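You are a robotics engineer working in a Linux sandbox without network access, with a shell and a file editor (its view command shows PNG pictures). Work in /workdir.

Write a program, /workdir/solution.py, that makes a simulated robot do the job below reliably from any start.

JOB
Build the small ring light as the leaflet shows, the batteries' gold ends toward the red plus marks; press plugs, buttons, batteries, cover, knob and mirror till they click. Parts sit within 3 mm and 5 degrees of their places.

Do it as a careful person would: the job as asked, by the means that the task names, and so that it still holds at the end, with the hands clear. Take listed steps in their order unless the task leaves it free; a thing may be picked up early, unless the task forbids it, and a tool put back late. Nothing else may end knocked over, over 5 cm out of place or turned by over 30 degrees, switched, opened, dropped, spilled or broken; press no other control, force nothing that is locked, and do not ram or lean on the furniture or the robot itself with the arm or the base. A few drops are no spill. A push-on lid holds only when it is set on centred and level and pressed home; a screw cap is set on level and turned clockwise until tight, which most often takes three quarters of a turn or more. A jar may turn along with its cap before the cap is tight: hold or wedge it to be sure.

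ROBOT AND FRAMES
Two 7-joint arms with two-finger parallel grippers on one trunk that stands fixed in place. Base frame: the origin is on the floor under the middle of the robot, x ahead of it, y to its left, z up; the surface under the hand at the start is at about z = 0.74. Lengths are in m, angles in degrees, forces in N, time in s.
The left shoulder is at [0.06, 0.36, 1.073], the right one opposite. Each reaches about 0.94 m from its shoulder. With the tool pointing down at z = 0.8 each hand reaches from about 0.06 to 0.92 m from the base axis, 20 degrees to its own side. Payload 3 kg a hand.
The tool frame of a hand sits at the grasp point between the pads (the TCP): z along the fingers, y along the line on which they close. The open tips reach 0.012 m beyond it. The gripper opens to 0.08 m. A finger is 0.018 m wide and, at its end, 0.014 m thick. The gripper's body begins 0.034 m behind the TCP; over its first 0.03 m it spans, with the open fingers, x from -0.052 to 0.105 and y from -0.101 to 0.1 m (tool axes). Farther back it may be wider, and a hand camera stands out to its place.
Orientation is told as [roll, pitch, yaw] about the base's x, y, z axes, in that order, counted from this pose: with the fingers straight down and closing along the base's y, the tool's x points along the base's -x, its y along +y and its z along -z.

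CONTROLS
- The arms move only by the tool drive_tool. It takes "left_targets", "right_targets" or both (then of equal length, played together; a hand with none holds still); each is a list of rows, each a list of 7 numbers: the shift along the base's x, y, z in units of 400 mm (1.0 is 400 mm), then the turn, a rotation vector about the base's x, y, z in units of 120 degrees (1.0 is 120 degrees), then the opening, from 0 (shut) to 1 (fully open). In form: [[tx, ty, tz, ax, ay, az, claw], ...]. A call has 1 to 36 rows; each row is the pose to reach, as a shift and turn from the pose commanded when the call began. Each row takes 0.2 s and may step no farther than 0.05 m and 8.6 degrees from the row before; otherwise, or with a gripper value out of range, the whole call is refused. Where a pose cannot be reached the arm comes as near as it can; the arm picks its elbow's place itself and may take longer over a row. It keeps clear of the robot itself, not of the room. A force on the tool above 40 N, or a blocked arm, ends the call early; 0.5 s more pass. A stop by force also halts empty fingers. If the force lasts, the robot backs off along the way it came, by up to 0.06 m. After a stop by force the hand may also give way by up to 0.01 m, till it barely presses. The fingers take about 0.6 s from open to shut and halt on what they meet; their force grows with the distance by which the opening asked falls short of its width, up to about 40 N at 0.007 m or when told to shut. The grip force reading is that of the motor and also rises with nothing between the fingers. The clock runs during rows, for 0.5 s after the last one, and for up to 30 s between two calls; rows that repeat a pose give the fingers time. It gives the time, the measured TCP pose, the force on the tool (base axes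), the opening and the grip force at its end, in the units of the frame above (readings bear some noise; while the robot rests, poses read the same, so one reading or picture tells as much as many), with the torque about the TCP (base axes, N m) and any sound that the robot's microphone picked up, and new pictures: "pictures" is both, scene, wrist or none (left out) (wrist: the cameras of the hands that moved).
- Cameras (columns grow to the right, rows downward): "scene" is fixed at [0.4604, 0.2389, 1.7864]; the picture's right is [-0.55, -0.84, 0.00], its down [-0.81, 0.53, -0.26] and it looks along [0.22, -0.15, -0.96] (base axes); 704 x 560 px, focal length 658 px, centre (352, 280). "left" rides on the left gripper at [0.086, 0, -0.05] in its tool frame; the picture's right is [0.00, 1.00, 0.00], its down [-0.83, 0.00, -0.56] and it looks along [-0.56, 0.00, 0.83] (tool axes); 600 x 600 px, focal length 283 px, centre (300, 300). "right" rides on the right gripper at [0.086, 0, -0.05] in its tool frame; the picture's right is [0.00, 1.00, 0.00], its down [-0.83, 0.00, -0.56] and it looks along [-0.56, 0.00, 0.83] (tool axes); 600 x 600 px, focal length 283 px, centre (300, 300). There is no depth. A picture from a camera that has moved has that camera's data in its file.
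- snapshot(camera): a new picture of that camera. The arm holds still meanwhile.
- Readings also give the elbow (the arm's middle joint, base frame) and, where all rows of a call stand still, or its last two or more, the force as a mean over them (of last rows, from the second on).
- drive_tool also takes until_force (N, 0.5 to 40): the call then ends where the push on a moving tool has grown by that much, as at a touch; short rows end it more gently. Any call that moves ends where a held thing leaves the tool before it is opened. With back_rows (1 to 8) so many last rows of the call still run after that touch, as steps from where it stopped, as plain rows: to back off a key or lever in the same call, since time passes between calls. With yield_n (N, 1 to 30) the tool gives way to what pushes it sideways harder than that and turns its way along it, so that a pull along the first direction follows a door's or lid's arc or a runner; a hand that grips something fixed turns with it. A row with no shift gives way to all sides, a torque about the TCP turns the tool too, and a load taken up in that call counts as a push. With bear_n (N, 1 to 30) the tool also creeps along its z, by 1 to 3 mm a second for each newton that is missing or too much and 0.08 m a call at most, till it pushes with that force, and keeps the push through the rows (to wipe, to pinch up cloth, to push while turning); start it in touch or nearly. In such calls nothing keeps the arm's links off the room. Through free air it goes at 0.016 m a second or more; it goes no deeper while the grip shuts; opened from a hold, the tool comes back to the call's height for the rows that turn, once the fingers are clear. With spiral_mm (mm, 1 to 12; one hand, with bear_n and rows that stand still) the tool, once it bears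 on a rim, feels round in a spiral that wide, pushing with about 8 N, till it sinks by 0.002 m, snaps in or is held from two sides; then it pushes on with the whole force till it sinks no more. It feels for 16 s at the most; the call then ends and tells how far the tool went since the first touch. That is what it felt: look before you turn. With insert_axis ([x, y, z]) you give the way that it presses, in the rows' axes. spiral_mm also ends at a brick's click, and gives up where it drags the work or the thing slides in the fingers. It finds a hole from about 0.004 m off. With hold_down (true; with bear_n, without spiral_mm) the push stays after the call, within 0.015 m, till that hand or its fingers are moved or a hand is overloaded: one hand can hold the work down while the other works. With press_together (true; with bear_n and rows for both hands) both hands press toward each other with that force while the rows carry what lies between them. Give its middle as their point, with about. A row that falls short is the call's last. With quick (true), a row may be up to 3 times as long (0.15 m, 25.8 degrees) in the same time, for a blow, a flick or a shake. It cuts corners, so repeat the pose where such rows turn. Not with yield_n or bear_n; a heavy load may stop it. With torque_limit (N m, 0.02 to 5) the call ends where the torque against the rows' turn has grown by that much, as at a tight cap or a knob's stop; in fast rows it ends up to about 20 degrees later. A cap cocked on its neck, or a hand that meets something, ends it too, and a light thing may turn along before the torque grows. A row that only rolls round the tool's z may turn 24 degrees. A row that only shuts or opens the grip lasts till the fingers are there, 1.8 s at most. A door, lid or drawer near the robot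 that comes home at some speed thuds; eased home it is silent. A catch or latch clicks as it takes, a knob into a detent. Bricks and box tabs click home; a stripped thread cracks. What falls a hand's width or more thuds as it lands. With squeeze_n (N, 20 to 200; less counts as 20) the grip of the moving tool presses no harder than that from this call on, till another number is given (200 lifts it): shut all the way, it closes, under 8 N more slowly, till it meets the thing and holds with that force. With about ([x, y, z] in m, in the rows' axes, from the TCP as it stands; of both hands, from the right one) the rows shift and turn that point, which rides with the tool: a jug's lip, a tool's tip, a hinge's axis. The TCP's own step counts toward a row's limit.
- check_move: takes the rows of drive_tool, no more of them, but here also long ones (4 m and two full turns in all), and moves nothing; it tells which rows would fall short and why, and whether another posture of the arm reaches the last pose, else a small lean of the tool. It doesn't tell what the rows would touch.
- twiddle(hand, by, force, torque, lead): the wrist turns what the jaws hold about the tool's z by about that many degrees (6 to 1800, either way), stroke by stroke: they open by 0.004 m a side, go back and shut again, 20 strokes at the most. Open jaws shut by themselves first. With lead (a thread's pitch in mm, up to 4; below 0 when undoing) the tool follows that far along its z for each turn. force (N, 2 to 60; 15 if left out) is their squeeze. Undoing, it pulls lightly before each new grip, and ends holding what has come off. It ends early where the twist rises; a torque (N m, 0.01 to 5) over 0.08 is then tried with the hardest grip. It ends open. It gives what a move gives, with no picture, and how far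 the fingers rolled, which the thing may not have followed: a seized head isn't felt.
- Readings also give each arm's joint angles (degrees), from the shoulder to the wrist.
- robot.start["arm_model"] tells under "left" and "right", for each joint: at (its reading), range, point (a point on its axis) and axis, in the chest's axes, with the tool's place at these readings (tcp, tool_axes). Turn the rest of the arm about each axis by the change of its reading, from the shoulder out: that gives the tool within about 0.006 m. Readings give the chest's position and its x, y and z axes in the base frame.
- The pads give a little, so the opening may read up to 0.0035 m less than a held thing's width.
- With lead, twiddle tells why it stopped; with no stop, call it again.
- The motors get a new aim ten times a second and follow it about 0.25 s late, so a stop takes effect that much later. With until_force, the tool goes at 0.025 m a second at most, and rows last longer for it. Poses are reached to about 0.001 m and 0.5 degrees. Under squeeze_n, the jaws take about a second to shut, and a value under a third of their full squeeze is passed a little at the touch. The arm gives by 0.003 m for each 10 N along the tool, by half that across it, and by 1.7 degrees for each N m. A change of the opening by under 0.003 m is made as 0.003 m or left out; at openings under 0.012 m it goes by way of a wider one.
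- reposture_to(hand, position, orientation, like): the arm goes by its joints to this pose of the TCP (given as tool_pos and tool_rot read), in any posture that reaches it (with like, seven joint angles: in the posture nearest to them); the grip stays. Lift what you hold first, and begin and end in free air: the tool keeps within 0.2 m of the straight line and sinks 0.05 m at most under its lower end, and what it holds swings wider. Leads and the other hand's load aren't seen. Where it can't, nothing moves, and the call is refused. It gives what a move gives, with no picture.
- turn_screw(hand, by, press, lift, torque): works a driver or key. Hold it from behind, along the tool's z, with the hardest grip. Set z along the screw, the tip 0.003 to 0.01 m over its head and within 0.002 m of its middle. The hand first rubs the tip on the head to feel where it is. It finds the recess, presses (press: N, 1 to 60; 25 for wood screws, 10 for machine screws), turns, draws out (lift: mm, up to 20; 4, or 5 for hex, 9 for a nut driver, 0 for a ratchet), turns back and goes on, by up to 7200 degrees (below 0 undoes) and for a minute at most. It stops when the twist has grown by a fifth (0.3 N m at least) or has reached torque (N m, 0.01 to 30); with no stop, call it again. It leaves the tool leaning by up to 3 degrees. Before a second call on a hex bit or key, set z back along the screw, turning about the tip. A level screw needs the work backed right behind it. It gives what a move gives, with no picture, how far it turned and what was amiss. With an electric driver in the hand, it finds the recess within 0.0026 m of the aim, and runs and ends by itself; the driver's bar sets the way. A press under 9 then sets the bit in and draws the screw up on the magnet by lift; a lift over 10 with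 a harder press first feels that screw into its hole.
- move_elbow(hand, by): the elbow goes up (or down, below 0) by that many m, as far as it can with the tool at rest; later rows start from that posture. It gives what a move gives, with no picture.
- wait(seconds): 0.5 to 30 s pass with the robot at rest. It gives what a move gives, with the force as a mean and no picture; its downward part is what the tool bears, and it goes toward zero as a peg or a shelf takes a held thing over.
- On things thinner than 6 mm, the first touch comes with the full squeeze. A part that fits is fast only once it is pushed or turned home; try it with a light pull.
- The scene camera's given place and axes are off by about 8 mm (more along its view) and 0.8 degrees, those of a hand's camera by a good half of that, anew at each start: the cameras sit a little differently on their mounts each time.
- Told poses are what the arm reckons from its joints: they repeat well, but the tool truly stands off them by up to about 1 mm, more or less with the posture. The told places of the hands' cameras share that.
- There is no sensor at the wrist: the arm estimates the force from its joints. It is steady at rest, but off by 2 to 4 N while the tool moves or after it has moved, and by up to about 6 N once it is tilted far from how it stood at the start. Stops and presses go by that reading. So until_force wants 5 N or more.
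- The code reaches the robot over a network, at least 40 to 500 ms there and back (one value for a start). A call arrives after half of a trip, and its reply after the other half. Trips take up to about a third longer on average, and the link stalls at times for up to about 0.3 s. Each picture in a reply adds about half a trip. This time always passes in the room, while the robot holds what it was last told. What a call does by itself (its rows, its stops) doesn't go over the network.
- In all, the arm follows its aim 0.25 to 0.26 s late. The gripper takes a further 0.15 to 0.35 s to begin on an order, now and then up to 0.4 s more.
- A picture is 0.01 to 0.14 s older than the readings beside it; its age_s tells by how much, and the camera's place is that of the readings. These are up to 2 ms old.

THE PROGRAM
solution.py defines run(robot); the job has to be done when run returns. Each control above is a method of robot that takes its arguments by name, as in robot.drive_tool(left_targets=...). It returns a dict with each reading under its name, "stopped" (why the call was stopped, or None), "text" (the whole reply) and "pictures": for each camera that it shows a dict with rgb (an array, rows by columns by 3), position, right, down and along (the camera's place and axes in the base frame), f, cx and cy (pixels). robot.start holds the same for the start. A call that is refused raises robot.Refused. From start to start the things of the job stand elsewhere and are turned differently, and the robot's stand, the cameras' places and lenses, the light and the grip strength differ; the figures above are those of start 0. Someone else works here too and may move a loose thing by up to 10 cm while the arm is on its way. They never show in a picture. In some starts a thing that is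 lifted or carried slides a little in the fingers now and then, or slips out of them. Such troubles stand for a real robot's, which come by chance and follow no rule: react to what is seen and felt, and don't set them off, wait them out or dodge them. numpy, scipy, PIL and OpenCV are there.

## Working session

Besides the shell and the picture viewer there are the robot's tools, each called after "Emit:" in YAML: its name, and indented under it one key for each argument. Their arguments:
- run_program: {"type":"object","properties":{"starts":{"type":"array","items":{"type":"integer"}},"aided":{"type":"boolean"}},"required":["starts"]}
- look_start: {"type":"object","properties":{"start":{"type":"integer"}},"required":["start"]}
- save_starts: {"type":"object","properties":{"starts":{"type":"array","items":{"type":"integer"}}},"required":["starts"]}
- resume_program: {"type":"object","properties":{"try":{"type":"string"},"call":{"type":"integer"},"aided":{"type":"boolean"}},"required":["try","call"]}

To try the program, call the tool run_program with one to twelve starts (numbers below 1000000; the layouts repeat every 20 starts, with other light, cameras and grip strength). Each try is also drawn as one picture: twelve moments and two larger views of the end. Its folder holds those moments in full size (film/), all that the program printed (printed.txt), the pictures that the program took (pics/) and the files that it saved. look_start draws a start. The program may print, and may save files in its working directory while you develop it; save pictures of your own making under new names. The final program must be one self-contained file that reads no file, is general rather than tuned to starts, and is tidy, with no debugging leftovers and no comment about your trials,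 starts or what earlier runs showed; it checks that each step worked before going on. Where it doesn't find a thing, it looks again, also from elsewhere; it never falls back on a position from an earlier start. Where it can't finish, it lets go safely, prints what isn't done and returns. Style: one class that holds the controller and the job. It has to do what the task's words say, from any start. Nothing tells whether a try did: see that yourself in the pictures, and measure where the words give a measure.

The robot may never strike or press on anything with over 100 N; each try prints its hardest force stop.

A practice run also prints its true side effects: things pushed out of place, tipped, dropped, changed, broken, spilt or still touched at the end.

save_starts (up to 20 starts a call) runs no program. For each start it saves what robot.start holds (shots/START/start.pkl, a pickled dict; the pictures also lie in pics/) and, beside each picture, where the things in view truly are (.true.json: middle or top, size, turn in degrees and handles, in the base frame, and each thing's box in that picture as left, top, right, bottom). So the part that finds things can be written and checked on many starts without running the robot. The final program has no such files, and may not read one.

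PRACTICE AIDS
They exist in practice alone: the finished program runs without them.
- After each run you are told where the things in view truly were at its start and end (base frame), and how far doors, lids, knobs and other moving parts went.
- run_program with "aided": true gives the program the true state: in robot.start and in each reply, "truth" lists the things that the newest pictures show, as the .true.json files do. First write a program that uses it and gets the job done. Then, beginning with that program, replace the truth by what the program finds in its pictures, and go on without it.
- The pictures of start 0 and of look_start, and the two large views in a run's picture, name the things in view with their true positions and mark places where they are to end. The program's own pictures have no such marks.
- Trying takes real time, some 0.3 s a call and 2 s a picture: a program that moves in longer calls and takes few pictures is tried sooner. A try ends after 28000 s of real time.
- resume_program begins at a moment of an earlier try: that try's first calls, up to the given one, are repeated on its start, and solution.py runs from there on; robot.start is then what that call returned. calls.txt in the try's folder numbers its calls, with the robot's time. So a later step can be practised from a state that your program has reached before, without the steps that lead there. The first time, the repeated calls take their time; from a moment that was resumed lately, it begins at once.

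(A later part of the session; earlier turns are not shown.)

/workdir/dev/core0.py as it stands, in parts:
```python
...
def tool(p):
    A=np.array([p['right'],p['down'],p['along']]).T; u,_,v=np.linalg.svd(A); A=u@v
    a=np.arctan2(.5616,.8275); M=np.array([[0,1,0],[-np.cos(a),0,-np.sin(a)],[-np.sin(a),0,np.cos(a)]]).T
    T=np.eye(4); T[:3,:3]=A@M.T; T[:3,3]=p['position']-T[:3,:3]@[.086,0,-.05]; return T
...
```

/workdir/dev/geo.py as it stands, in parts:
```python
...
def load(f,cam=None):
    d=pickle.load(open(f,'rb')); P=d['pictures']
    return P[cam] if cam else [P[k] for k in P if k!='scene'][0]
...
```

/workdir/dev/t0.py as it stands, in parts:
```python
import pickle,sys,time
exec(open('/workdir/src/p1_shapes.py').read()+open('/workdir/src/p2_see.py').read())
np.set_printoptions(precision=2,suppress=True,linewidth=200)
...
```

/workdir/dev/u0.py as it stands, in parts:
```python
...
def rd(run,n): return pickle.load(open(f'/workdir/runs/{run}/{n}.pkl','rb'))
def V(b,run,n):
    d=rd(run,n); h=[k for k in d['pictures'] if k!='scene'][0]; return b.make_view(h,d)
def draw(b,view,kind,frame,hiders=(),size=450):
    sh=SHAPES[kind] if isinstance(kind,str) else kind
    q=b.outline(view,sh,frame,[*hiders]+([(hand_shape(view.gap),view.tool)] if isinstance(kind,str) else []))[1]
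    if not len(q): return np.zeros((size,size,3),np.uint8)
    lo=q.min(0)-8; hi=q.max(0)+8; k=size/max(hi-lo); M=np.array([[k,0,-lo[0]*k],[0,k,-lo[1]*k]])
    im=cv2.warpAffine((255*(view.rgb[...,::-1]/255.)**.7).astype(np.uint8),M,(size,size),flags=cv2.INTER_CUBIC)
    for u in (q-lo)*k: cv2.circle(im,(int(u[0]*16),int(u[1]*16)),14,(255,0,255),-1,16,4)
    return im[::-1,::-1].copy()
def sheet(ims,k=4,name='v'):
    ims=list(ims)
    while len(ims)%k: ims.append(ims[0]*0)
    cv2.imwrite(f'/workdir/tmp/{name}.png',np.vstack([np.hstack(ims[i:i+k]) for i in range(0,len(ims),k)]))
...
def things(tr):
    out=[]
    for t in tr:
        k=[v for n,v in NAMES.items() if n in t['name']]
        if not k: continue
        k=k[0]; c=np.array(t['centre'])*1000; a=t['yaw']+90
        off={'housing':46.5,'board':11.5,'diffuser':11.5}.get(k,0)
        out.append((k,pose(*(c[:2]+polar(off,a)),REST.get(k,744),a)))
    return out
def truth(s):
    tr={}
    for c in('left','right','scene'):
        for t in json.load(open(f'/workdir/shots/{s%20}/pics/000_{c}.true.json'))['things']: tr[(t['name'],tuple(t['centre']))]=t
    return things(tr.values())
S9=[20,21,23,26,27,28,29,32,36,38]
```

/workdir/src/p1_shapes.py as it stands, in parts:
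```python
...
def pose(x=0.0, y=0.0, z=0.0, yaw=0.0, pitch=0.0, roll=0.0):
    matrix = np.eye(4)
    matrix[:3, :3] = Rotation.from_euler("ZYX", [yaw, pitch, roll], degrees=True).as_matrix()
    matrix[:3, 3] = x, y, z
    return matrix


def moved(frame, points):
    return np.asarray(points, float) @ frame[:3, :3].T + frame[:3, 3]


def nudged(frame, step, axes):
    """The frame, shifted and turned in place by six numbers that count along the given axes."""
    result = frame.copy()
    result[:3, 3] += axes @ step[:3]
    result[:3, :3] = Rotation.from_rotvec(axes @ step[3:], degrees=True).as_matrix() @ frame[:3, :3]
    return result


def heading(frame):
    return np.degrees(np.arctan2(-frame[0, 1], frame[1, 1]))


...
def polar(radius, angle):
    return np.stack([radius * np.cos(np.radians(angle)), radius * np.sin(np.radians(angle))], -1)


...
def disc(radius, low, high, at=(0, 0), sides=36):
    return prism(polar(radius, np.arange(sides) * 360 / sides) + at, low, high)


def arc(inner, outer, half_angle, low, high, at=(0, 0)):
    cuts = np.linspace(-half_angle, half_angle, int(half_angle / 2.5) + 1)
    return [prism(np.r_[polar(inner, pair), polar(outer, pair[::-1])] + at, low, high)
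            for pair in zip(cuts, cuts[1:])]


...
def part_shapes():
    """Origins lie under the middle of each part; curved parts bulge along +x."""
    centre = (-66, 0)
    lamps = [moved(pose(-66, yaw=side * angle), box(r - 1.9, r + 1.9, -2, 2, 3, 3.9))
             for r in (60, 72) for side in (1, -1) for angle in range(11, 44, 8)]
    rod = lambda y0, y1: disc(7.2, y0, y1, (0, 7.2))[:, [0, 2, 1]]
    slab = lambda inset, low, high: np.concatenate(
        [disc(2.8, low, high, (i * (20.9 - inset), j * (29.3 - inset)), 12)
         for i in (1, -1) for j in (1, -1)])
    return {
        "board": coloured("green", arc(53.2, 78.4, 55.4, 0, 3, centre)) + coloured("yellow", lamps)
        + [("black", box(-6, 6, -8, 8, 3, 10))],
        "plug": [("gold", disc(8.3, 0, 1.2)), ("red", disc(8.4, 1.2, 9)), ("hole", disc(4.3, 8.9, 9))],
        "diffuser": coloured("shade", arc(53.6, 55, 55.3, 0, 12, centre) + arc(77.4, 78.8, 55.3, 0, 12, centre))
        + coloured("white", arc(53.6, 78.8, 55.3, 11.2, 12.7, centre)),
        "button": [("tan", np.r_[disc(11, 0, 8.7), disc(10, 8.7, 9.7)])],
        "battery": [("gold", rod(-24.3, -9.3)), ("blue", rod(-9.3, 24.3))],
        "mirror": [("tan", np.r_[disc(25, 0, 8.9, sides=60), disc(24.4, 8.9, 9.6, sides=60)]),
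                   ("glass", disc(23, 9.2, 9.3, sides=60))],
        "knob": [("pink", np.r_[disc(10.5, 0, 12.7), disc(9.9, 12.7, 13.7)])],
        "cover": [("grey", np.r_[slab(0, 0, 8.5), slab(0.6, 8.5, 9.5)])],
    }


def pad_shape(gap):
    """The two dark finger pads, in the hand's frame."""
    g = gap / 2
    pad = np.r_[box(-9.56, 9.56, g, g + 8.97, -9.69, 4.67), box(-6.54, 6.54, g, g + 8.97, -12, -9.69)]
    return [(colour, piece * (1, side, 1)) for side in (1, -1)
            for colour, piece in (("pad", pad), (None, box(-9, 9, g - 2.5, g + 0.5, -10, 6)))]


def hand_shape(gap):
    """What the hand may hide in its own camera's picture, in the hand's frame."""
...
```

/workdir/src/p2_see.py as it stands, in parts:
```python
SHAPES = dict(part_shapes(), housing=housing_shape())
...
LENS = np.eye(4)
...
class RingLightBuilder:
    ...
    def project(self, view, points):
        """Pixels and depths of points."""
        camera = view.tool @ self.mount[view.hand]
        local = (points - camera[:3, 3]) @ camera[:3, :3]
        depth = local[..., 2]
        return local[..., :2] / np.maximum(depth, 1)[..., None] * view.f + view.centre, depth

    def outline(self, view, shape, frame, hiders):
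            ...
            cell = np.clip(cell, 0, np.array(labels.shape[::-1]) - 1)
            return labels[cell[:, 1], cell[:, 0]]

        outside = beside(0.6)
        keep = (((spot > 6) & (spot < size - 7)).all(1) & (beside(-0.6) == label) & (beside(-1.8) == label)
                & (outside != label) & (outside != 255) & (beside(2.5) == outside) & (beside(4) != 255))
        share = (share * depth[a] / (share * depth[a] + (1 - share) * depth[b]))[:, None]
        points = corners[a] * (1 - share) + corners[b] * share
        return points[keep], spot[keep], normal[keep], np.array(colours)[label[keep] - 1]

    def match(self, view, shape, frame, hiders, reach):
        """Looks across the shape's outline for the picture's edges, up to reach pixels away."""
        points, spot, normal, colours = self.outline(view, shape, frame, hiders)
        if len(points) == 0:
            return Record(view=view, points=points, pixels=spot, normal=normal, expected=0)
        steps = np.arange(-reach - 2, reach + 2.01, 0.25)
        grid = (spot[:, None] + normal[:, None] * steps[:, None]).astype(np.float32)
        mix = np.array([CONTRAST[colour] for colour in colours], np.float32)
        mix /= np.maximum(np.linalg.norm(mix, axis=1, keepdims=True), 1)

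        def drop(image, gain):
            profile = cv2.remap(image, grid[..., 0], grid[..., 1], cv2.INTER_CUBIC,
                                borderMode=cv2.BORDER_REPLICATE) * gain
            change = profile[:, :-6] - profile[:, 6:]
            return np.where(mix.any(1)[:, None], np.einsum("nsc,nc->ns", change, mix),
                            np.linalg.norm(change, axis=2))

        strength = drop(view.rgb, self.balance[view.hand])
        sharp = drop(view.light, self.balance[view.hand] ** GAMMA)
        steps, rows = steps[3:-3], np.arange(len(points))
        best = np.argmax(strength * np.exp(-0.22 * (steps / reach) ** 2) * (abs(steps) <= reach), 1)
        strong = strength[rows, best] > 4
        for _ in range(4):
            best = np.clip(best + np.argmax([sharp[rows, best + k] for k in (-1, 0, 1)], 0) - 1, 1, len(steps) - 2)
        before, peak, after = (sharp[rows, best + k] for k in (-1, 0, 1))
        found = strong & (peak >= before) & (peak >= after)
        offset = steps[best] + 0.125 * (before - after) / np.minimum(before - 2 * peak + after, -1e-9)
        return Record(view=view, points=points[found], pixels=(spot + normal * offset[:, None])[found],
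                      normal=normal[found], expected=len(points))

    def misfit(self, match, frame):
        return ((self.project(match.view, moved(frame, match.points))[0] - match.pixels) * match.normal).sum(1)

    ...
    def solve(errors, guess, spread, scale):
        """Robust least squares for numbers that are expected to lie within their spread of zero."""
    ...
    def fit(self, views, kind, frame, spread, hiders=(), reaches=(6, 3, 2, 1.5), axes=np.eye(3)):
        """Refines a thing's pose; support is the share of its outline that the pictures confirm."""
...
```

```bash
cd /workdir; python - <<'E'
s=open('/workdir/src/p2_see.py').read()
s=s.replace('''        return points[keep], spot[keep], normal[keep], np.array(colours)[label[keep] - 1]
''','''        colours = np.array(colours)[label - 1]
        keep &= (colours != "black") | (points[:, 2] > 2.5)  # lower edges blend into their own shadow
        return points[keep], spot[keep], normal[keep], colours[keep]
''')
s=s.replace('''                      normal=normal[found], expected=len(points))''','''                      normal=normal[found], colours=colours[found], expected=len(points))''')
s+='''
    def adjust_mount(self, hand, views, housing):
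        """Finds how a camera sits on its hand from pictures of the housing and the finger pads."""
        spread, numbers = np.array([8, 8, 8, 1, 1, 1, 20, 20, 3, 1e-3, 1e-3, 5]), np.zeros(12)

        def placed(x):
            self.mount[hand] = nudged(LENS, x[:6])
            return nudged(housing, x[6:])

        def errors(x):
            frame = placed(x)
            return np.concatenate([self.misfit(m, frame) for m in matches]
                                  + [self.misfit(m, m.view.tool) for m in pads])

        for reach in (20, 14, 9, 6, 4, 3, 2, 1.5):
            frame = placed(numbers)
            matches = [self.match(v, SHAPES["housing"], frame, [(hand_shape(v.gap), v.tool)], reach) for v in views]
            pads = [self.match(v, pad_shape(v.gap), v.tool, [], reach) for v in views if reach < 7]
            numbers = self.solve(errors, numbers, spread, reach / 3)
        frame = placed(numbers)
        return frame, min(np.sum(abs(self.misfit(m, frame)) < 0.9) / max(m.expected, 20) for m in matches)
'''
open('/workdir/src/p2_see.py','w').write(s)
s=open('/workdir/src/p1_shapes.py').read()
s=s.replace("def nudged(frame, step, axes):","def nudged(frame, step, axes=np.eye(3)):")
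s=s.replace('''"plug": [("gold", disc(8.3, 0, 1.2)), ("red", disc(8.4, 1.2, 9)), ("hole", disc(4.3, 8.9, 9))],''','''"plug": [("red", disc(8.4, 1.2, 9)), ("hole", disc(4.3, 8.9, 9))],''')
open('/workdir/src/p1_shapes.py','w').write(s)
E
cd dev; cat >> u0.py <<'E'
def white_of(rgb):
    p=rgb[::4,::4].reshape(-1,3).astype(float)+1; u=np.log(p[:,0]/p[:,1]); v=np.log(p[:,2]/p[:,1])
    p=p[(u>-.04)&(u<.2)&(v>-.2)&(v<0)]; return np.median(p[p[:,1]>=np.median(p[:,1])],0)
def setup(s):
    b=RingLightBuilder.__new__(RingLightBuilder); f=f'/workdir/tmp/cal{s}.pkl'; b.mount={h:LENS.copy() for h in('left','right')}
    if s==11: N={'left':[('004_start11',n) for n in 'La0 La2 La4 Lb0 Lb2 Lb4 Lc2 Ld2'.split()],'right':[('004_start11',n) for n in 'Ra0 Ra1 Ra2 Ra3 Ra4 Re0'.split()]}; W={h:pickle.load(open('/workdir/shots/11/start.pkl','rb'))['pictures'][h]['rgb'] for h in N}
    else: N={h:[(f'009_start{s}',f'{h}_c{i}') for i in range(5)] for h in b.mount}; W={h:rd(f'009_start{s}',h+'_s0')['pictures'][h]['rgb'] for h in N}
    b.white={h:white_of(W[h]) for h in W}; b.balance={h:w[1]/w for h,w in b.white.items()}
    if not os.path.exists(f):
        H=[p for k,p in truth(s) if k=='housing'][0]; R={h:b.adjust_mount(h,[V(b,*n) for n in N[h]],H) for h in N}; print(s,[(r[0][:3,3],heading(r[0]).round(2),round(r[1],2)) for r in R.values()])
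        pickle.dump((b.mount,{h:R[h][0] for h in R}),open(f,'wb'))
    b.mount,b.H=pickle.load(open(f,'rb')); return b
def S(H,r,a,z): return H@pose(*polar(r,a),z,a)
def A(x,y,z,a): return pose(x,y,z,a)@pose(66)
H11=pose(571.1,-9.8,740,11.25)
L11=[('board0',A(458.2,302.9,752,-3.85),S(H11,66,60,5),16.5,0),('board1',A(515.9,299.1,752,-3.9),S(H11,66,180,5),16.5,0),('board2',A(573.5,295.2,752,-3.9),S(H11,66,-60,5),16.5,0),
('plug0',pose(517.2,168.7,744),S(H11,66,0,7.8),15.5,0),('plug1',pose(569.2,165.2,744),S(H11,66,120,7.8),15.5,0),('plug2',pose(620.6,161.7,744),S(H11,66,-120,7.8),15.5,0),
('diff0',A(467.5,-339.3,744,-2.77),S(H11,66,60,7.8),18.5,-90),('diff1',A(525.4,-342.1,744,-2.77),S(H11,66,180,7.8),18.5,-90),('diff2',A(583.3,-344.9,744,-2.77),S(H11,66,-60,7.8),18.5,90),
('button0',pose(536.3,-212.2,744),S(H11,66,0,21.4),15.3,0),('button1',pose(591.3,-214.9,744),S(H11,66,120,21.4),15.3,0),('button2',pose(646.5,-217.7,744),S(H11,66,-120,21.4),15.3,0),
('batt0',pose(432.9,253.4,747.6,-3.84),H11@pose(-103,0,9.7),17,-90),('batt1',pose(438.6,338,747.6,-3.84),H11@pose(-121,0,9.7),17,-90),
('mirror',pose(460.9,-256.6,744),S(H11,0,0,11.6),15,0),('knob',pose(446.3,173.5,744),H11@pose(-156,0,10),17,0),('cover',pose(453.2,-371.6,744,-2.83),H11@pose(-112,0,22.6),15.2,0)]
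def kn(n): k=n.rstrip('012'); return {'diff':'diffuser','batt':'battery'}.get(k,k)
E
cat > u3.py <<'E'
exec(open('u0.py').read())
for s in S9: print(setup(s).white)
b=setup(11)
VV={h:[V(b,'004_start11',os.path.basename(f)[:-4]) for f in sorted(glob.glob(f'../runs/004_start11/{h[0].upper()}[fg]*.pkl'))] for h in b.mount}
for i,(n,P,Q,g,ga) in enumerate(L11):
    k=kn(n); h='left' if P[1,3]>0 else 'right'; ys=3 if k in('board','diffuser','battery','cover') else 0
    vs=[V(b,'007_start11' if i<7 else '008_start11',n+'_0')]+VV[h]
    P=P.copy(); P[2,3]+=b.H[h][2,3]-740
    r=b.fit(vs,k,P,np.array([5,5,0,0,0,ys]))
    M=[b.match(v,SHAPES[k],r.pose,[(hand_shape(v.gap),v.tool)],2) for v in vs]; M=[m for m in M if len(m.points)]
    top=max(p[:,2].max() for _,p in SHAPES[k][:1]) if k!='diffuser' else 12.7
    def deform(p,x):
        if k in('board','diffuser'): d=p[:,:2]+(66,0); rr=np.linalg.norm(d,axis=1,keepdims=True); nn=d/rr*np.sign(rr-66)
        elif k=='cover': nn=np.sign(p[:,:2])*(abs(p[:,:2])>(21,29.5))
        else: nn=p[:,:2]/np.linalg.norm(p[:,:2],axis=1,keepdims=True)
        return p+np.c_[nn*x[0],np.where(p[:,2]>top/2,x[1],x[2])]
    main={'board':['green'],'plug':['red'],'mirror':['tan'],'diffuser':['white','shade']}.get(k)
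    def err(x):
        F=nudged(r.pose,np.r_[x[3:5],0,0,0,x[5]]); E=[]
        for m in M:
            kk=np.isin(m.colours,main) if main else np.ones(len(m.points),bool)
            E.append(((b.project(m.view,moved(F,deform(m.points,x)))[0]-m.pixels)*m.normal).sum(1)[kk])
        return np.concatenate(E)
    x=np.zeros(6)
    for _ in range(3): x=b.solve(err,x,np.array([2,2,2,3,3,ys+1e-3]),.4)
    one=b.fit(vs[:1],k,r.pose,np.array([5,5,0,0,0,ys]))
    print(n,'multi',r.step[[0,1,5]],round(r.support,2),'dr,top,bot',x[:3],'xy',x[3:5],'res',np.median(abs(err(x*0))).round(2),np.median(abs(err(x))).round(2),'single-multi',one.step[:2])
E
python u3.py
```

```text
20 [(array([784.83, 162.09, 740.39]), np.float64(-5.55), np.float64(0.88)), (array([785.07, 160.78, 739.61]), np.float64(-5.98), np.float64(0.86))]
{'left': array([187., 177., 164.]), 'right': array([170., 156., 140.])}
21 [(array([561.99,  58.76, 740.32]), np.float64(-168.44), np.float64(0.79)), (array([562.  ,  59.3 , 740.38]), np.float64(-168.47), np.float64(0.83))]
{'left': array([202., 184., 164.]), 'right': array([199., 185., 164.])}
23 [(array([754.92,  17.34, 740.13]), np.float64(17.33), np.float64(0.85)), (array([754.97,  16.97, 739.96]), np.float64(17.31), np.float64(0.83))]
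{'left': array([211., 188., 166.]), 'right': array([183., 156., 136.])}
26 [(array([777.95, 189.72, 740.17]), np.float64(-8.43), np.float64(0.84)), (array([779.18, 189.46, 740.6 ]), np.float64(-8.44), np.float64(0.85))]
{'left': array([182., 169., 151.]), 'right': array([196., 176., 152.])}
27 [(array([711.83, -44.8 , 740.23]), np.float64(-172.48), np.float64(0.71)), (array([711.09, -45.47, 740.04]), np.float64(-172.65), np.float64(0.81))]
{'left': array([193., 185., 171.]), 'right': array([193., 172., 152.])}
28 [(array([595.15,  39.98, 740.38]), np.float64(-3.98), np.float64(0.84)), (array([595.02,  40.06, 740.34]), np.float64(-4.06), np.float64(0.76))]
{'left': array([229., 207., 183.]), 'right': array([181., 167., 146.])}
29 [(array([743.38, 166.13, 739.47]), np.float64(-0.74), np.float64(0.87)), (array([742.57, 166.37, 740.38]), np.float64(-0.76), np.float64(0.85))]
{'left': array([218., 199., 179.]), 'right': array([177., 160., 144.])}
32 [(array([568.82,  59.14, 740.37]), np.float64(-0.17), np.float64(0.84)), (array([569.22,  58.54, 739.3 ]), np.float64(-0.2), np.float64(0.71))]
{'left': array([198., 187., 169.]), 'right': array([175., 161., 144.])}
36 [(array([686.84,  21.81, 740.03]), np.float64(-175.08), np.float64(0.82)), (array([687.25,  20.54, 740.74]), np.float64(-175.11), np.float64(0.79))]
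{'left': array([219., 203., 180.]), 'right': array([191., 172., 149.])}
38 [(array([636.71, 182.64, 740.1 ]), np.float64(6.06), np.float64(0.85)), (array([636.37, 183.03, 739.51]), np.float64(5.94), np.float64(0.88))]
{'left': array([241., 218., 192.]), 'right': array([165., 149., 132.])}
11 [(array([571.11,  -9.82, 740.09]), np.float64(11.26), np.float64(0.77)), (array([570.94,  -9.52, 740.5 ]), np.float64(11.24), np.float64(0.69))]
board0 multi [-0.46 -0.08 -0.15] 0.65 dr,top,bot [-0.01 -0.34 -0.78] xy [0.19 0.06] res 0.88 0.46 single-multi [-0.17  0.11]
board1 multi [-0.44 -0.25 -0.08] 0.69 dr,top,bot [ 0.09 -0.42 -0.65] xy [ 0.33 -0.13] res 0.66 0.31 single-multi [-0.01 -0.24]
board2 multi [-0.22 -0.33  0.01] 0.63 dr,top,bot [-0.04 -0.08 -0.67] xy [0.23 0.1 ] res 0.73 0.31 single-multi [ 0.29 -0.16]
plug0 multi [-1.09  0.08  0.  ] 0.61 dr,top,bot [ 0.06 -0.94  0.02] xy [ 0.43 -0.04] res 0.78 0.42 single-multi [-0.13 -0.15]
plug1 multi [-1.55 -0.01 -0.  ] 0.63 dr,top,bot [ 0.04 -0.83  0.01] xy [ 0.53 -0.14] res 0.74 0.38 single-multi [ 0.12 -0.32]
plug2 multi [-0.75 -0.08  0.  ] 0.7 dr,top,bot [-0.03 -0.64  0.09] xy [ 0.44 -0.1 ] res 0.61 0.31 single-multi [ 0.02 -0.25]
diff0 multi [-0.2   0.22 -0.15] 0.17 dr,top,bot [-0.11 -0.14 -0.13] xy [0.01 0.02] res 1.0 0.97 single-multi [-0.14 -0.08]
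diff1 multi [-0.85  0.46  0.08] 0.53 dr,top,bot [-0.16 -0.77 -0.71] xy [ 0.32 -0.3 ] res 0.82 0.49 single-multi [ 0.26 -0.5 ]
diff2 multi [-0.93  0.07  0.14] 0.58 dr,top,bot [-0.15 -0.5  -0.67] xy [ 0.38 -0.36] res 0.69 0.44 single-multi [ 0.34 -0.65]
button0 multi [-0.97 -0.38  0.  ] 0.51 dr,top,bot [-0.14 -0.54 -0.62] xy [0.15 0.23] res 0.77 0.39 single-multi [0.56 0.09]
button1 multi [-1.38 -0.43  0.  ] 0.61 dr,top,bot [-0.21 -0.33 -0.67] xy [0.57 0.28] res 0.42 0.32 single-multi [0.41 0.13]
button2 multi [-1.29 -0.42 -0.  ] 0.71 dr,top,bot [-0.18 -0.46 -0.71] xy [0.6  0.43] res 0.51 0.3 single-multi [0.42 0.39]
batt0 multi [-0.5   0.1   0.02] 0.55 dr,top,bot [ 0.08 -0.54 -0.31] xy [-0.03 -0.21] res 0.73 0.48 single-multi [0.15 0.23]
batt1 multi [-0.25  0.03 -0.34] 0.53 dr,top,bot [ 0.01 -0.33 -0.47] xy [-0.08  0.03] res 0.68 0.54 single-multi [0.76 0.27]
mirror multi [-0.45 -0.02  0.  ] 0.68 dr,top,bot [-0.1   0.01 -0.01] xy [-0.03  0.04] res 0.41 0.31 single-multi [ 0.94 -0.2 ]
knob multi [-0.6   0.26  0.  ] 0.52 dr,top,bot [ 0.06 -0.98 -0.49] xy [ 0.07 -0.12] res 0.82 0.34 single-multi [-0.3  -0.32]
cover multi [-0.49  0.23 -0.2 ] 0.35 dr,top,bot [-0.12 -0.97 -0.43] xy [ 0.03 -0.04] res 1.3 0.36 single-multi [ 1.07 -0.47]
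```

```bash
cd /workdir; grep -h "grip\|snap\|ease" runs/007_start11/printed.txt | grep -v "^ *right\|^left" | cut -c1-95 | sed -n '7,16p'; grep -B2 -A1 "snap" runs/008_start11/printed.txt | cut -c1-95 | sed -n '6,60p'; grep "grip t" runs/008_start11/printed.txt | cut -c1-50; grep -A14 "batt1 over" runs/008_start11/printed.txt | cut -c1-90
```

```text
plug0 grip t 68.9 z 0.7596 cmd 0.7595 F [-1.6, 1.9, 0.7] gap 0.0158  {}
    t 90.6 z 0.7632 cmd 0.7597 F [-2.4, 2.5, 7.0] gap 0.0158  {'heard': 'snap'}
   ease t 101.6 z 0.7631 cmd 0.763 F [-0.4, 0.8, 1.1] gap 0.0158  {}
plug1 grip t 111.2 z 0.7595 cmd 0.7595 F [-2.4, 1.8, 0.4] gap 0.0158  {}
    t 132.2 z 0.7634 cmd 0.761 F [-3.7, 2.9, 6.6] gap 0.0158  {'heard': 'snap'}
   ease t 144.4 z 0.763 cmd 0.7629 F [0.6, 0.7, 2.3] gap 0.0158  {}
plug2 grip t 154.6 z 0.7594 cmd 0.7595 F [-2.3, 1.4, 0.2] gap 0.0158  {}
    t 185.0 z 0.7636 cmd 0.7608 F [-2.1, 1.1, 6.4] gap 0.0158  {'heard': 'snap'}
   ease t 187.3 z 0.7634 cmd 0.7634 F [-1.0, -0.1, 1.3] gap 0.0158  {}
diff0 grip t 201.7 z 0.7624 cmd 0.7625 F [1.2, -2.0, -0.5] gap 0.0248  {}
    t 335.4 z 0.7775 cmd 0.774 F [-2.8, -2.5, 7.4] gap 0.0211  {}
    t 336.6 z 0.7773 cmd 0.773 F [-3.5, -3.3, 9.3] gap 0.0211  {}
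    t 337.9 z 0.7767 cmd 0.772 F [-3.4, -3.9, 9.7] gap 0.0211  {'heard': 'snap'}
    t 339.1 z 0.7767 cmd 0.771 F [-4.2, -4.4, 12.1] gap 0.0211  {}
--
    t 365.7 z 0.7774 cmd 0.775 F [-0.8, -1.2, 6.0] gap 0.0211  {}
    t 366.9 z 0.7773 cmd 0.774 F [0.1, -0.4, 7.5] gap 0.0211  {}
    t 368.2 z 0.7764 cmd 0.773 F [-0.7, -1.1, 7.6] gap 0.0211  {'heard': 'snap'}
    t 369.4 z 0.7764 cmd 0.772 F [-2.9, -2.5, 10.4] gap 0.0211  {}
--
    t 406.0 z 0.768 cmd 0.765 F [-1.4, 3.9, 9.5] gap 0.0132  {}
    t 407.3 z 0.7679 cmd 0.764 F [-2.0, 4.3, 11.9] gap 0.0132  {}
    t 408.5 z 0.7671 cmd 0.763 F [-2.0, 4.7, 12.7] gap 0.0132  {'heard': 'snap'}
    t 409.8 z 0.7664 cmd 0.762 F [-1.8, 4.9, 13.1] gap 0.0132  {}
--
    t 455.4 z 0.7791 cmd 0.778 F [-2.9, 0.8, 4.8] gap 0.0  {}
    t 456.7 z 0.7784 cmd 0.777 F [-2.9, 1.1, 5.4] gap 0.0  {}
    t 457.9 z 0.7771 cmd 0.776 F [-2.9, 0.9, 5.1] gap 0.0  {'heard': 'snap'}
    t 459.1 z 0.7765 cmd 0.775 F [-2.7, 1.0, 4.8] gap 0.0  {}
--
    t 503.7 z 0.7679 cmd 0.759 F [-6.5, -6.3, 20.3] gap 0.0491  {}
    t 505.0 z 0.7678 cmd 0.758 F [-6.3, -6.1, 20.1] gap 0.0491  {}
    t 506.2 z 0.7665 cmd 0.757 F [-7.4, -7.0, 21.0] gap 0.0491  {'heard': 'snap'}
    t 507.4 z 0.7664 cmd 0.756 F [-8.1, -7.6, 22.9] gap 0.0491  {}
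--
    t 549.5 z 0.7677 cmd 0.763 F [-2.2, 2.0, 11.9] gap 0.0202  {}
    t 550.7 z 0.7677 cmd 0.762 F [-3.0, 2.9, 14.4] gap 0.0202  {}
    t 552.0 z 0.767 cmd 0.761 F [-4.1, 4.0, 15.0] gap 0.0202  {'heard': 'snap'}
    t 553.2 z 0.767 cmd 0.76 F [-4.0, 4.0, 14.8] gap 0.0202  {}
--
    t 584.5 z 0.7788 cmd 0.774 F [-3.7, -4.7, 13.8] gap 0.0632  {}
    t 585.7 z 0.7788 cmd 0.773 F [-3.7, -4.6, 13.8] gap 0.0632  {}
    t 587.0 z 0.7778 cmd 0.772 F [-5.9, -3.1, 14.8] gap 0.0632  {'heard': 'snap'}
    t 588.2 z 0.7778 cmd 0.771 F [-4.5, -4.5, 17.0] gap 0.0632  {}
diff1 grip t 227.1 z 0.7628 cmd 0.7625 F [-0.7, -1
diff2 grip t 259.6 z 0.7626 cmd 0.7625 F [-0.2, -0
button0 grip t 286.8 z 0.7598 cmd 0.759 F [-0.1, -
button1 grip t 319.6 z 0.7592 cmd 0.759 F [1.3, -1
button2 grip t 351.5 z 0.7593 cmd 0.759 F [-0.5, -
batt0 grip t 385.1 z 0.7644 cmd 0.7645 F [-1.4, 0.
batt1 grip t 426.3 z 0.765 cmd 0.7645 F [-1.8, 0.9
mirror grip t 476.5 z 0.759 cmd 0.759 F [0.1, -1.2
knob grip t 526.4 z 0.7606 cmd 0.761 F [-1.4, 0.4,
cover grip t 568.3 z 0.7592 cmd 0.759 F [-1.2, -1.
batt1 over t 431.6 z 0.7807 cmd 0.781 F [-2.3, 1.6, 0.7] gap 0.0132  {}
    t 432.8 z 0.7798 cmd 0.78 F [-1.7, 1.4, 0.6] gap 0.0132  {}
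    t 434.0 z 0.7787 cmd 0.779 F [-3.0, 0.2, 0.4] gap 0.0132  {}
    t 435.3 z 0.7777 cmd 0.778 F [-3.2, 1.2, 1.3] gap 0.0132  {}
    t 436.5 z 0.7766 cmd 0.777 F [-2.6, 0.8, 0.8] gap 0.0132  {}
    t 437.8 z 0.7765 cmd 0.776 F [-2.6, 0.8, 3.2] gap 0.0132  {}
    t 439.0 z 0.7764 cmd 0.775 F [-3.1, 1.7, 6.1] gap 0.0131  {}
   ease t 440.1 z 0.7765 cmd 0.7764 F [-2.5, 0.7, 1.4] gap 0.0132  {}
batt1p over t 448.0 z 0.7841 cmd 0.784 F [-2.5, -0.2, 1.5] gap 0.0  {}
    t 449.2 z 0.7831 cmd 0.783 F [-2.6, -0.3, 1.7] gap 0.0  {}
    t 450.4 z 0.7826 cmd 0.782 F [-2.6, -0.8, 3.3] gap 0.0  {}
    t 451.7 z 0.7821 cmd 0.781 F [-3.0, -0.5, 5.1] gap 0.0  {}
    t 452.9 z 0.781 cmd 0.78 F [-2.7, 0.1, 5.7] gap 0.0  {}
    t 454.2 z 0.7806 cmd 0.779 F [-2.8, 0.7, 6.5] gap 0.0  {}
    t 455.4 z 0.7791 cmd 0.778 F [-2.9, 0.8, 4.8] gap 0.0  {}
```

```bash
cd /workdir; python - <<'E'
s=open('/workdir/src/p1_shapes.py').read()
s=s.replace('[("red", disc(8.4, 1.2, 9)), ("hole", disc(4.3, 8.9, 9))]','[("red", disc(8.4, 1.6, 8.6)), ("hole", disc(4.3, 8.5, 8.6))]')
s=s.replace('arc(53.6, 55, 55.3, 0, 12, centre) + arc(77.4, 78.8, 55.3, 0, 12, centre)','arc(53.7, 55, 55.3, 0, 12, centre) + arc(77.4, 78.7, 55.3, 0, 12, centre)').replace('arc(53.6, 78.8, 55.3, 11.2, 12.7, centre)','arc(53.7, 78.7, 55.3, 11.1, 12.6, centre)')
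s=s.replace('np.r_[disc(11, 0, 8.7), disc(10, 8.7, 9.7)]','np.r_[disc(10.85, 0, 8.7), disc(9.85, 8.7, 9.7)]')
s=s.replace('np.r_[disc(25, 0, 8.9, sides=60), disc(24.4, 8.9, 9.6, sides=60)]','np.r_[disc(24.9, 0, 9.2, sides=60), disc(24.3, 9.2, 9.9, sides=60)]').replace('disc(23, 9.2, 9.3, sides=60)','disc(23, 9.5, 9.6, sides=60)')
s=s.replace('np.r_[disc(10.5, 0, 12.7), disc(9.9, 12.7, 13.7)]','np.r_[disc(10.5, 0, 12.2), disc(9.9, 12.2, 13.2)]')
s=s.replace('np.r_[slab(0, 0, 8.5), slab(0.6, 8.5, 9.5)]','np.r_[slab(0.1, 0, 8), slab(0.7, 8, 9)]')
open('/workdir/src/p1_shapes.py','w').write(s)
E
cd dev; sed -i "s/^REST=.*/REST={'board':751.6,'battery':747.3,'housing':740}/; s/REST.get(k,744)/REST.get(k,743.6)/" u0.py
cat >> u0.py <<'E'
def alltruth(s):
    T=truth(s); P=[p for k,p in T if k=='plug']; P.sort(key=lambda p:p[0,3]); B=[p for k,p in T if k=='button']; B.sort(key=lambda p:p[0,3])
    return T+[('knob',P[0]@pose(-71,0)),('mirror',B[0]@pose(-73.2,-48))]
def labels(b,v,k,F):
    lab=np.zeros((600,600),np.uint8); cs=[]
    for own,(sh,G) in ((1,(SHAPES[k],F)),(0,(hand_shape(v.gap),v.tool))):
        for c,p in sh:
            uv,d=b.project(v,moved(G,p))
            if d.min()<5: continue
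            if c not in cs: cs.append(c)
            cv2.fillConvexPoly(lab,(cv2.convexHull(uv.astype('f'))*16).astype('i'),cs.index(c)+1,8,4)
    return {c:cv2.erode((lab==i+1).astype('B'),np.ones((3,3)))>0 for i,c in enumerate(cs) if c}
E
cat > u4.py <<'E'
exec(open('u0.py').read())
from collections import defaultdict
D=defaultdict(list)
def add(b,v,k,F,tag):
    f=np.log((v.rgb+4)/b.white[v.hand]); f=np.dstack([f[...,0]-f[...,1],f[...,2]-f[...,1],f.max(2)])
    for c,m in labels(b,v,k,F).items():
        if m.sum()>5: D[k,c,tag].append(f[m][np.random.randint(0,m.sum(),100)])
    return f
for s in S9:
    b=setup(s); o=[]
    for k,P in alltruth(s):
        h='left' if k in('board','plug','knob','battery','housing') else 'right'; ys=3 if k in('board','diffuser','battery','cover') else 0
        vs=[V(b,f'009_start{s}',f'{h}_s{i}') for i in(1,2)]; r=b.fit(vs,k,P,np.array([5,5,0,0,0,ys])); o.append(f'{k[:3]} {np.hypot(*r.step[:2]):.1f} {r.support:.2f}')
        for v in vs:
            f=add(b,v,k,r.pose,'tray')
            if k=='button':
                u=b.project(v,moved(P,np.c_[polar(22,np.arange(0,360,10)),np.zeros(36)]))[0].astype(int).clip(0,599); D['tray','',''].append(f[u[:,1],u[:,0]])
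    if s<24: print(s,o)
b=setup(11)
for i,(n,P,Q,g,ga) in enumerate(L11):
    k=kn(n); run='007_start11' if i<7 else '008_start11'
    add(b,V(b,run,n+'_0'),k,P,'near'); v=V(b,run,n+'_1'); add(b,v,k,v.tool@pose(0,0,-g,-ga),'held'); add(b,V(b,run,n+('p' if n=='batt1' else '')+'_3'),k,Q,'seat')
for key in sorted(D):
    a=np.concatenate(D[key]); q=np.percentile(a,[7,50,93],0); print(key,'u',q[:,0],'v',q[:,1],'L',q[:,2])
E
python u4.py
```

```text
20 ['hou 1.7 0.86', 'boa 1.8 0.62', 'dif 1.9 0.89', 'boa 1.7 0.66', 'dif 2.0 0.94', 'boa 0.6 0.73', 'dif 1.5 0.93', 'plu 0.8 0.89', 'but 2.2 0.91', 'plu 0.9 0.78', 'but 1.7 0.86', 'plu 1.1 0.86', 'but 1.2 0.81', 'bat 4.5 0.46', 'bat 0.3 0.65', 'cov 2.8 0.55', 'kno 0.7 0.90', 'mir 0.4 0.88']
21 ['hou 0.3 0.84', 'boa 1.6 0.68', 'dif 1.0 0.86', 'boa 1.4 0.75', 'dif 0.5 0.89', 'boa 1.2 0.76', 'dif 0.6 0.90', 'plu 0.5 0.89', 'but 0.4 0.92', 'plu 0.3 0.85', 'but 0.5 0.91', 'plu 0.5 0.91', 'but 0.5 0.81', 'bat 1.4 0.60', 'bat 0.5 0.70', 'cov 0.8 0.63', 'kno 0.3 0.90', 'mir 1.3 0.82']
23 ['hou 0.8 0.91', 'boa 1.0 0.66', 'dif 0.6 0.84', 'boa 1.3 0.66', 'dif 0.2 0.89', 'boa 0.3 0.70', 'dif 0.9 0.91', 'plu 0.2 0.84', 'but 0.8 0.89', 'plu 0.4 0.89', 'but 0.1 0.89', 'plu 0.4 0.89', 'but 0.6 0.85', 'bat 1.6 0.42', 'bat 0.5 0.43', 'cov 0.5 0.56', 'kno 0.4 0.84', 'mir 0.3 0.74']
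('battery', 'blue', 'held') u [-0.66 -0.26 -0.01] v [0.51 0.65 1.06] L [-1.46 -0.87 -0.64]
('battery', 'blue', 'near') u [-0.68 -0.51 -0.3 ] v [0.5  0.72 0.78] L [-0.82 -0.42 -0.28]
('battery', 'blue', 'seat') u [-0.46 -0.28  0.14] v [-0.1   0.84  1.  ] L [-2.71 -1.25 -0.89]
('battery', 'blue', 'tray') u [-0.58 -0.45 -0.22] v [0.36 0.71 0.77] L [-0.5  -0.21 -0.03]
('battery', 'gold', 'held') u [0.12 0.22 0.24] v [-0.99 -0.77 -0.37] L [-0.73 -0.61 -0.57]
('battery', 'gold', 'near') u [0.11 0.24 0.27] v [-1.55 -1.24 -0.65] L [-1.06 -0.67 -0.53]
('battery', 'gold', 'seat') u [0.23 0.28 0.6 ] v [-1.67 -1.53 -0.06] L [-3.4  -0.93 -0.69]
('battery', 'gold', 'tray') u [0.01 0.2  0.29] v [-1.98 -1.25 -0.58] L [-0.84 -0.53 -0.22]
('board', 'black', 'held') u [-0.16  0.07  0.21] v [-0.2  -0.08  0.06] L [-3.61 -3.05 -2.48]
('board', 'black', 'near') u [-0.55  0.11  0.2 ] v [-0.46 -0.18 -0.05] L [-2.93 -2.15 -1.68]
('board', 'black', 'seat') u [-0.64  0.09  0.24] v [-0.38 -0.06  0.05] L [-3.72 -2.84 -1.93]
('board', 'black', 'tray') u [-1.   -0.01  0.12] v [-0.8  -0.12 -0.01] L [-2.56 -1.51 -1.17]
('board', 'green', 'held') u [-1.23 -0.83 -0.1 ] v [-1.08 -0.62 -0.31] L [-1.89 -1.26 -0.63]
('board', 'green', 'near') u [-1.01 -0.8  -0.39] v [-0.71 -0.41 -0.36] L [-1.06 -0.62 -0.42]
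('board', 'green', 'seat') u [-1.29 -0.94  0.17] v [-1.19 -0.52 -0.11] L [-2.58 -1.23 -0.68]
('board', 'green', 'tray') u [-0.87 -0.72 -0.24] v [-0.59 -0.4  -0.32] L [-0.64 -0.34 -0.19]
('board', 'yellow', 'held') u [-0.03  0.13  0.19] v [-2.09 -1.41 -0.85] L [-1.1  -0.67 -0.07]
('board', 'yellow', 'near') u [-0.04  0.05  0.13] v [-1.65 -1.06 -0.73] L [-0.39 -0.03  0.05]
('board', 'yellow', 'seat') u [-0.01  0.11  0.18] v [-2.08 -1.4  -0.94] L [-1.08 -0.41 -0.05]
('board', 'yellow', 'tray') u [-0.14 -0.08  0.03] v [-0.93 -0.63 -0.51] L [0.02 0.17 0.29]
('button', 'tan', 'held') u [0.24 0.29 0.37] v [-0.52 -0.26 -0.18] L [-0.64 -0.13 -0.03]
('button', 'tan', 'near') u [0.06 0.35 0.37] v [-0.4  -0.35 -0.27] L [-0.82 -0.26 -0.22]
('button', 'tan', 'seat') u [0.24 0.31 0.33] v [-0.33 -0.27 -0.19] L [-0.47 -0.12 -0.02]
('button', 'tan', 'tray') u [0.07 0.29 0.35] v [-0.43 -0.28 -0.2 ] L [-0.85 -0.28 -0.07]
('cover', 'grey', 'held') u [-0.03  0.01  0.08] v [-0.09 -0.01  0.07] L [-0.97 -0.73 -0.21]
('cover', 'grey', 'near') u [-0.14 -0.02  0.02] v [-0.03  0.05  0.07] L [-1.08 -0.38 -0.13]
('cover', 'grey', 'seat') u [-0.04  0.01  0.03] v [-0.02  0.03  0.08] L [-0.8  -0.67 -0.13]
('cover', 'grey', 'tray') u [-0.04 -0.02 -0.01] v [0.04 0.06 0.07] L [-0.52 -0.23 -0.09]
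('diffuser', 'shade', 'held') u [-0.04 -0.02 -0.  ] v [-0.04 -0.01  0.03] L [-0.39 -0.19  0.26]
('diffuser', 'shade', 'near') u [-0.12 -0.08 -0.01] v [-0.17  0.    0.03] L [-0.96 -0.32 -0.08]
('diffuser', 'shade', 'seat') u [-0.04 -0.    0.08] v [-0.16 -0.04  0.03] L [-1.34 -0.65 -0.07]
('diffuser', 'shade', 'tray') u [-0.13 -0.08 -0.05] v [-0.05  0.02  0.04] L [-0.96 -0.48 -0.18]
('diffuser', 'white', 'held') u [-0.04 -0.01  0.02] v [-0.06 -0.01  0.04] L [-0.58 -0.24  0.44]
('diffuser', 'white', 'near') u [-0.04 -0.03  0.  ] v [-0.03  0.03  0.04] L [-0.21  0.31  0.38]
('diffuser', 'white', 'seat') u [-0.04 -0.02  0.01] v [-0.04  0.02  0.04] L [-0.41 -0.03  0.38]
('diffuser', 'white', 'tray') u [-0.07 -0.03 -0.02] v [0.03 0.03 0.04] L [0.16 0.28 0.39]
('housing', 'black', 'tray') u [-0.05  0.12  0.26] v [-0.25 -0.06  0.11] L [-3.52 -2.68 -1.76]
('housing', 'gold', 'tray') u [0.18 0.24 0.43] v [-1.85 -1.3  -0.71] L [-1.48 -0.65 -0.39]
('housing', 'red', 'tray') u [1.18 1.62 1.86] v [-0.16 -0.04  0.06] L [-1.33 -1.07 -0.93]
('housing', 'steel', 'tray') u [0.   0.03 0.05] v [-0.07 -0.04 -0.01] L [-0.86 -0.73 -0.62]
('knob', 'pink', 'held') u [0.43 0.55 0.86] v [0.04 0.19 0.23] L [-1.2  -0.83 -0.69]
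('knob', 'pink', 'near') u [0.46 0.53 0.57] v [0.1  0.17 0.2 ] L [-1.15 -0.69 -0.44]
('knob', 'pink', 'seat') u [0.51 0.55 0.62] v [0.13 0.16 0.23] L [-0.92 -0.71 -0.68]
('knob', 'pink', 'tray') u [0.33 0.45 0.54] v [0.15 0.21 0.22] L [-0.38  0.08  0.26]
('mirror', 'glass', 'held') u [-0.04  0.01  0.19] v [-0.3  -0.02  0.02] L [-2.42 -0.01  0.25]
('mirror', 'glass', 'near') u [-0.12  0.06  0.2 ] v [-0.22 -0.08  0.08] L [-0.39 -0.21 -0.02]
('mirror', 'glass', 'seat') u [-0.09  0.03  0.19] v [-0.35 -0.04  0.13] L [-0.39 -0.01  0.22]
('mirror', 'glass', 'tray') u [-0.01  0.02  0.06] v [-0.09 -0.06 -0.  ] L [-0.78 -0.52 -0.35]
('mirror', 'tan', 'held') u [0.14 0.25 0.31] v [-0.28 -0.19 -0.11] L [-0.47 -0.16  0.07]
('mirror', 'tan', 'near') u [-0.08  0.07  0.29] v [-0.41 -0.3  -0.14] L [-1.02 -0.64 -0.36]
('mirror', 'tan', 'seat') u [0.23 0.26 0.33] v [-0.35 -0.2  -0.17] L [-0.54 -0.1   0.03]
('mirror', 'tan', 'tray') u [0.03 0.2  0.29] v [-0.48 -0.24 -0.12] L [-1.   -0.62 -0.4 ]
('plug', 'hole', 'held') u [0.97 1.91 2.33] v [-0.42 -0.04  0.11] L [-2.81 -1.93 -0.82]
('plug', 'hole', 'near') u [0.38 1.23 1.91] v [-0.24  0.07  0.12] L [-3.54 -2.66 -1.38]
('plug', 'hole', 'seat') u [0.25 0.48 1.25] v [-2.13 -1.78 -1.3 ] L [-1.24 -0.93 -0.53]
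('plug', 'hole', 'tray') u [0.57 1.89 2.62] v [-0.55 -0.19  0.08] L [-2.28 -0.88 -0.47]
('plug', 'red', 'held') u [0.69 1.34 1.78] v [-0.57 -0.41 -0.2 ] L [-1.41 -0.87 -0.24]
('plug', 'red', 'near') u [0.72 1.18 1.31] v [-0.51 -0.4  -0.21] L [-1.01 -0.52 -0.15]
('plug', 'red', 'seat') u [0.27 1.42 2.1 ] v [-1.73 -0.53 -0.08] L [-1.73 -0.81 -0.25]
('plug', 'red', 'tray') u [0.75 1.16 1.78] v [-0.72 -0.36 -0.16] L [-1.1  -0.42  0.03]
('tray', '', '') u [-0.2  -0.19 -0.16] v [-0.03 -0.02 -0.01] L [-0.26 -0.17 -0.05]
```

```bash
cd /workdir/dev; cat > u5.py <<'E'
exec(open('u0.py').read())
ims=[]
for s in (20,23):
    b=setup(s); done=set()
    for k,P in alltruth(s)[::-1]:
        if k not in('battery','cover','board','mirror') or k in done: continue
        done.add(k)
        h='left' if k in('board','plug','knob','battery','housing') else 'right'; ys=3 if k in('board','diffuser','battery','cover') else 0
        vs=[V(b,f'009_start{s}',f'{h}_s{i}') for i in(2,)]; r=b.fit(vs,k,P,np.array([5,5,0,0,0,ys])); ims.append(draw(b,vs[0],k,r.pose,size=380))
b=setup(11)
for i in (12,16):
    n,P,Q,g,ga=L11[i]; k=kn(n); v=V(b,'008_start11',n+'_0'); r=b.fit([v],k,P,np.array([5,5,0,0,0,3])); ims.append(draw(b,v,k,r.pose,size=380)); print(r.step,r.support)
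    v=V(b,'008_start11',n+'_1'); r=b.fit([v],k,v.tool@pose(0,0,-g-.4,-ga),np.array([1,1,.5,0,0,1]),reaches=(3,2,1.5)); ims.append(draw(b,v,k,r.pose,size=380)); print(r.step,r.support)
sheet(ims,4)
E
python u5.py
```

```text
[-0.36  0.25 -0.    0.   -0.    0.01] 0.8639455782312925
[ 0.18 -0.76  0.27  0.    0.   -0.09] 0.99
[ 0.69  0.03 -0.   -0.    0.    0.12] 0.9733333333333334
[-1.06 -0.02 -0.24  0.   -0.    0.16] 0.5361702127659574
```

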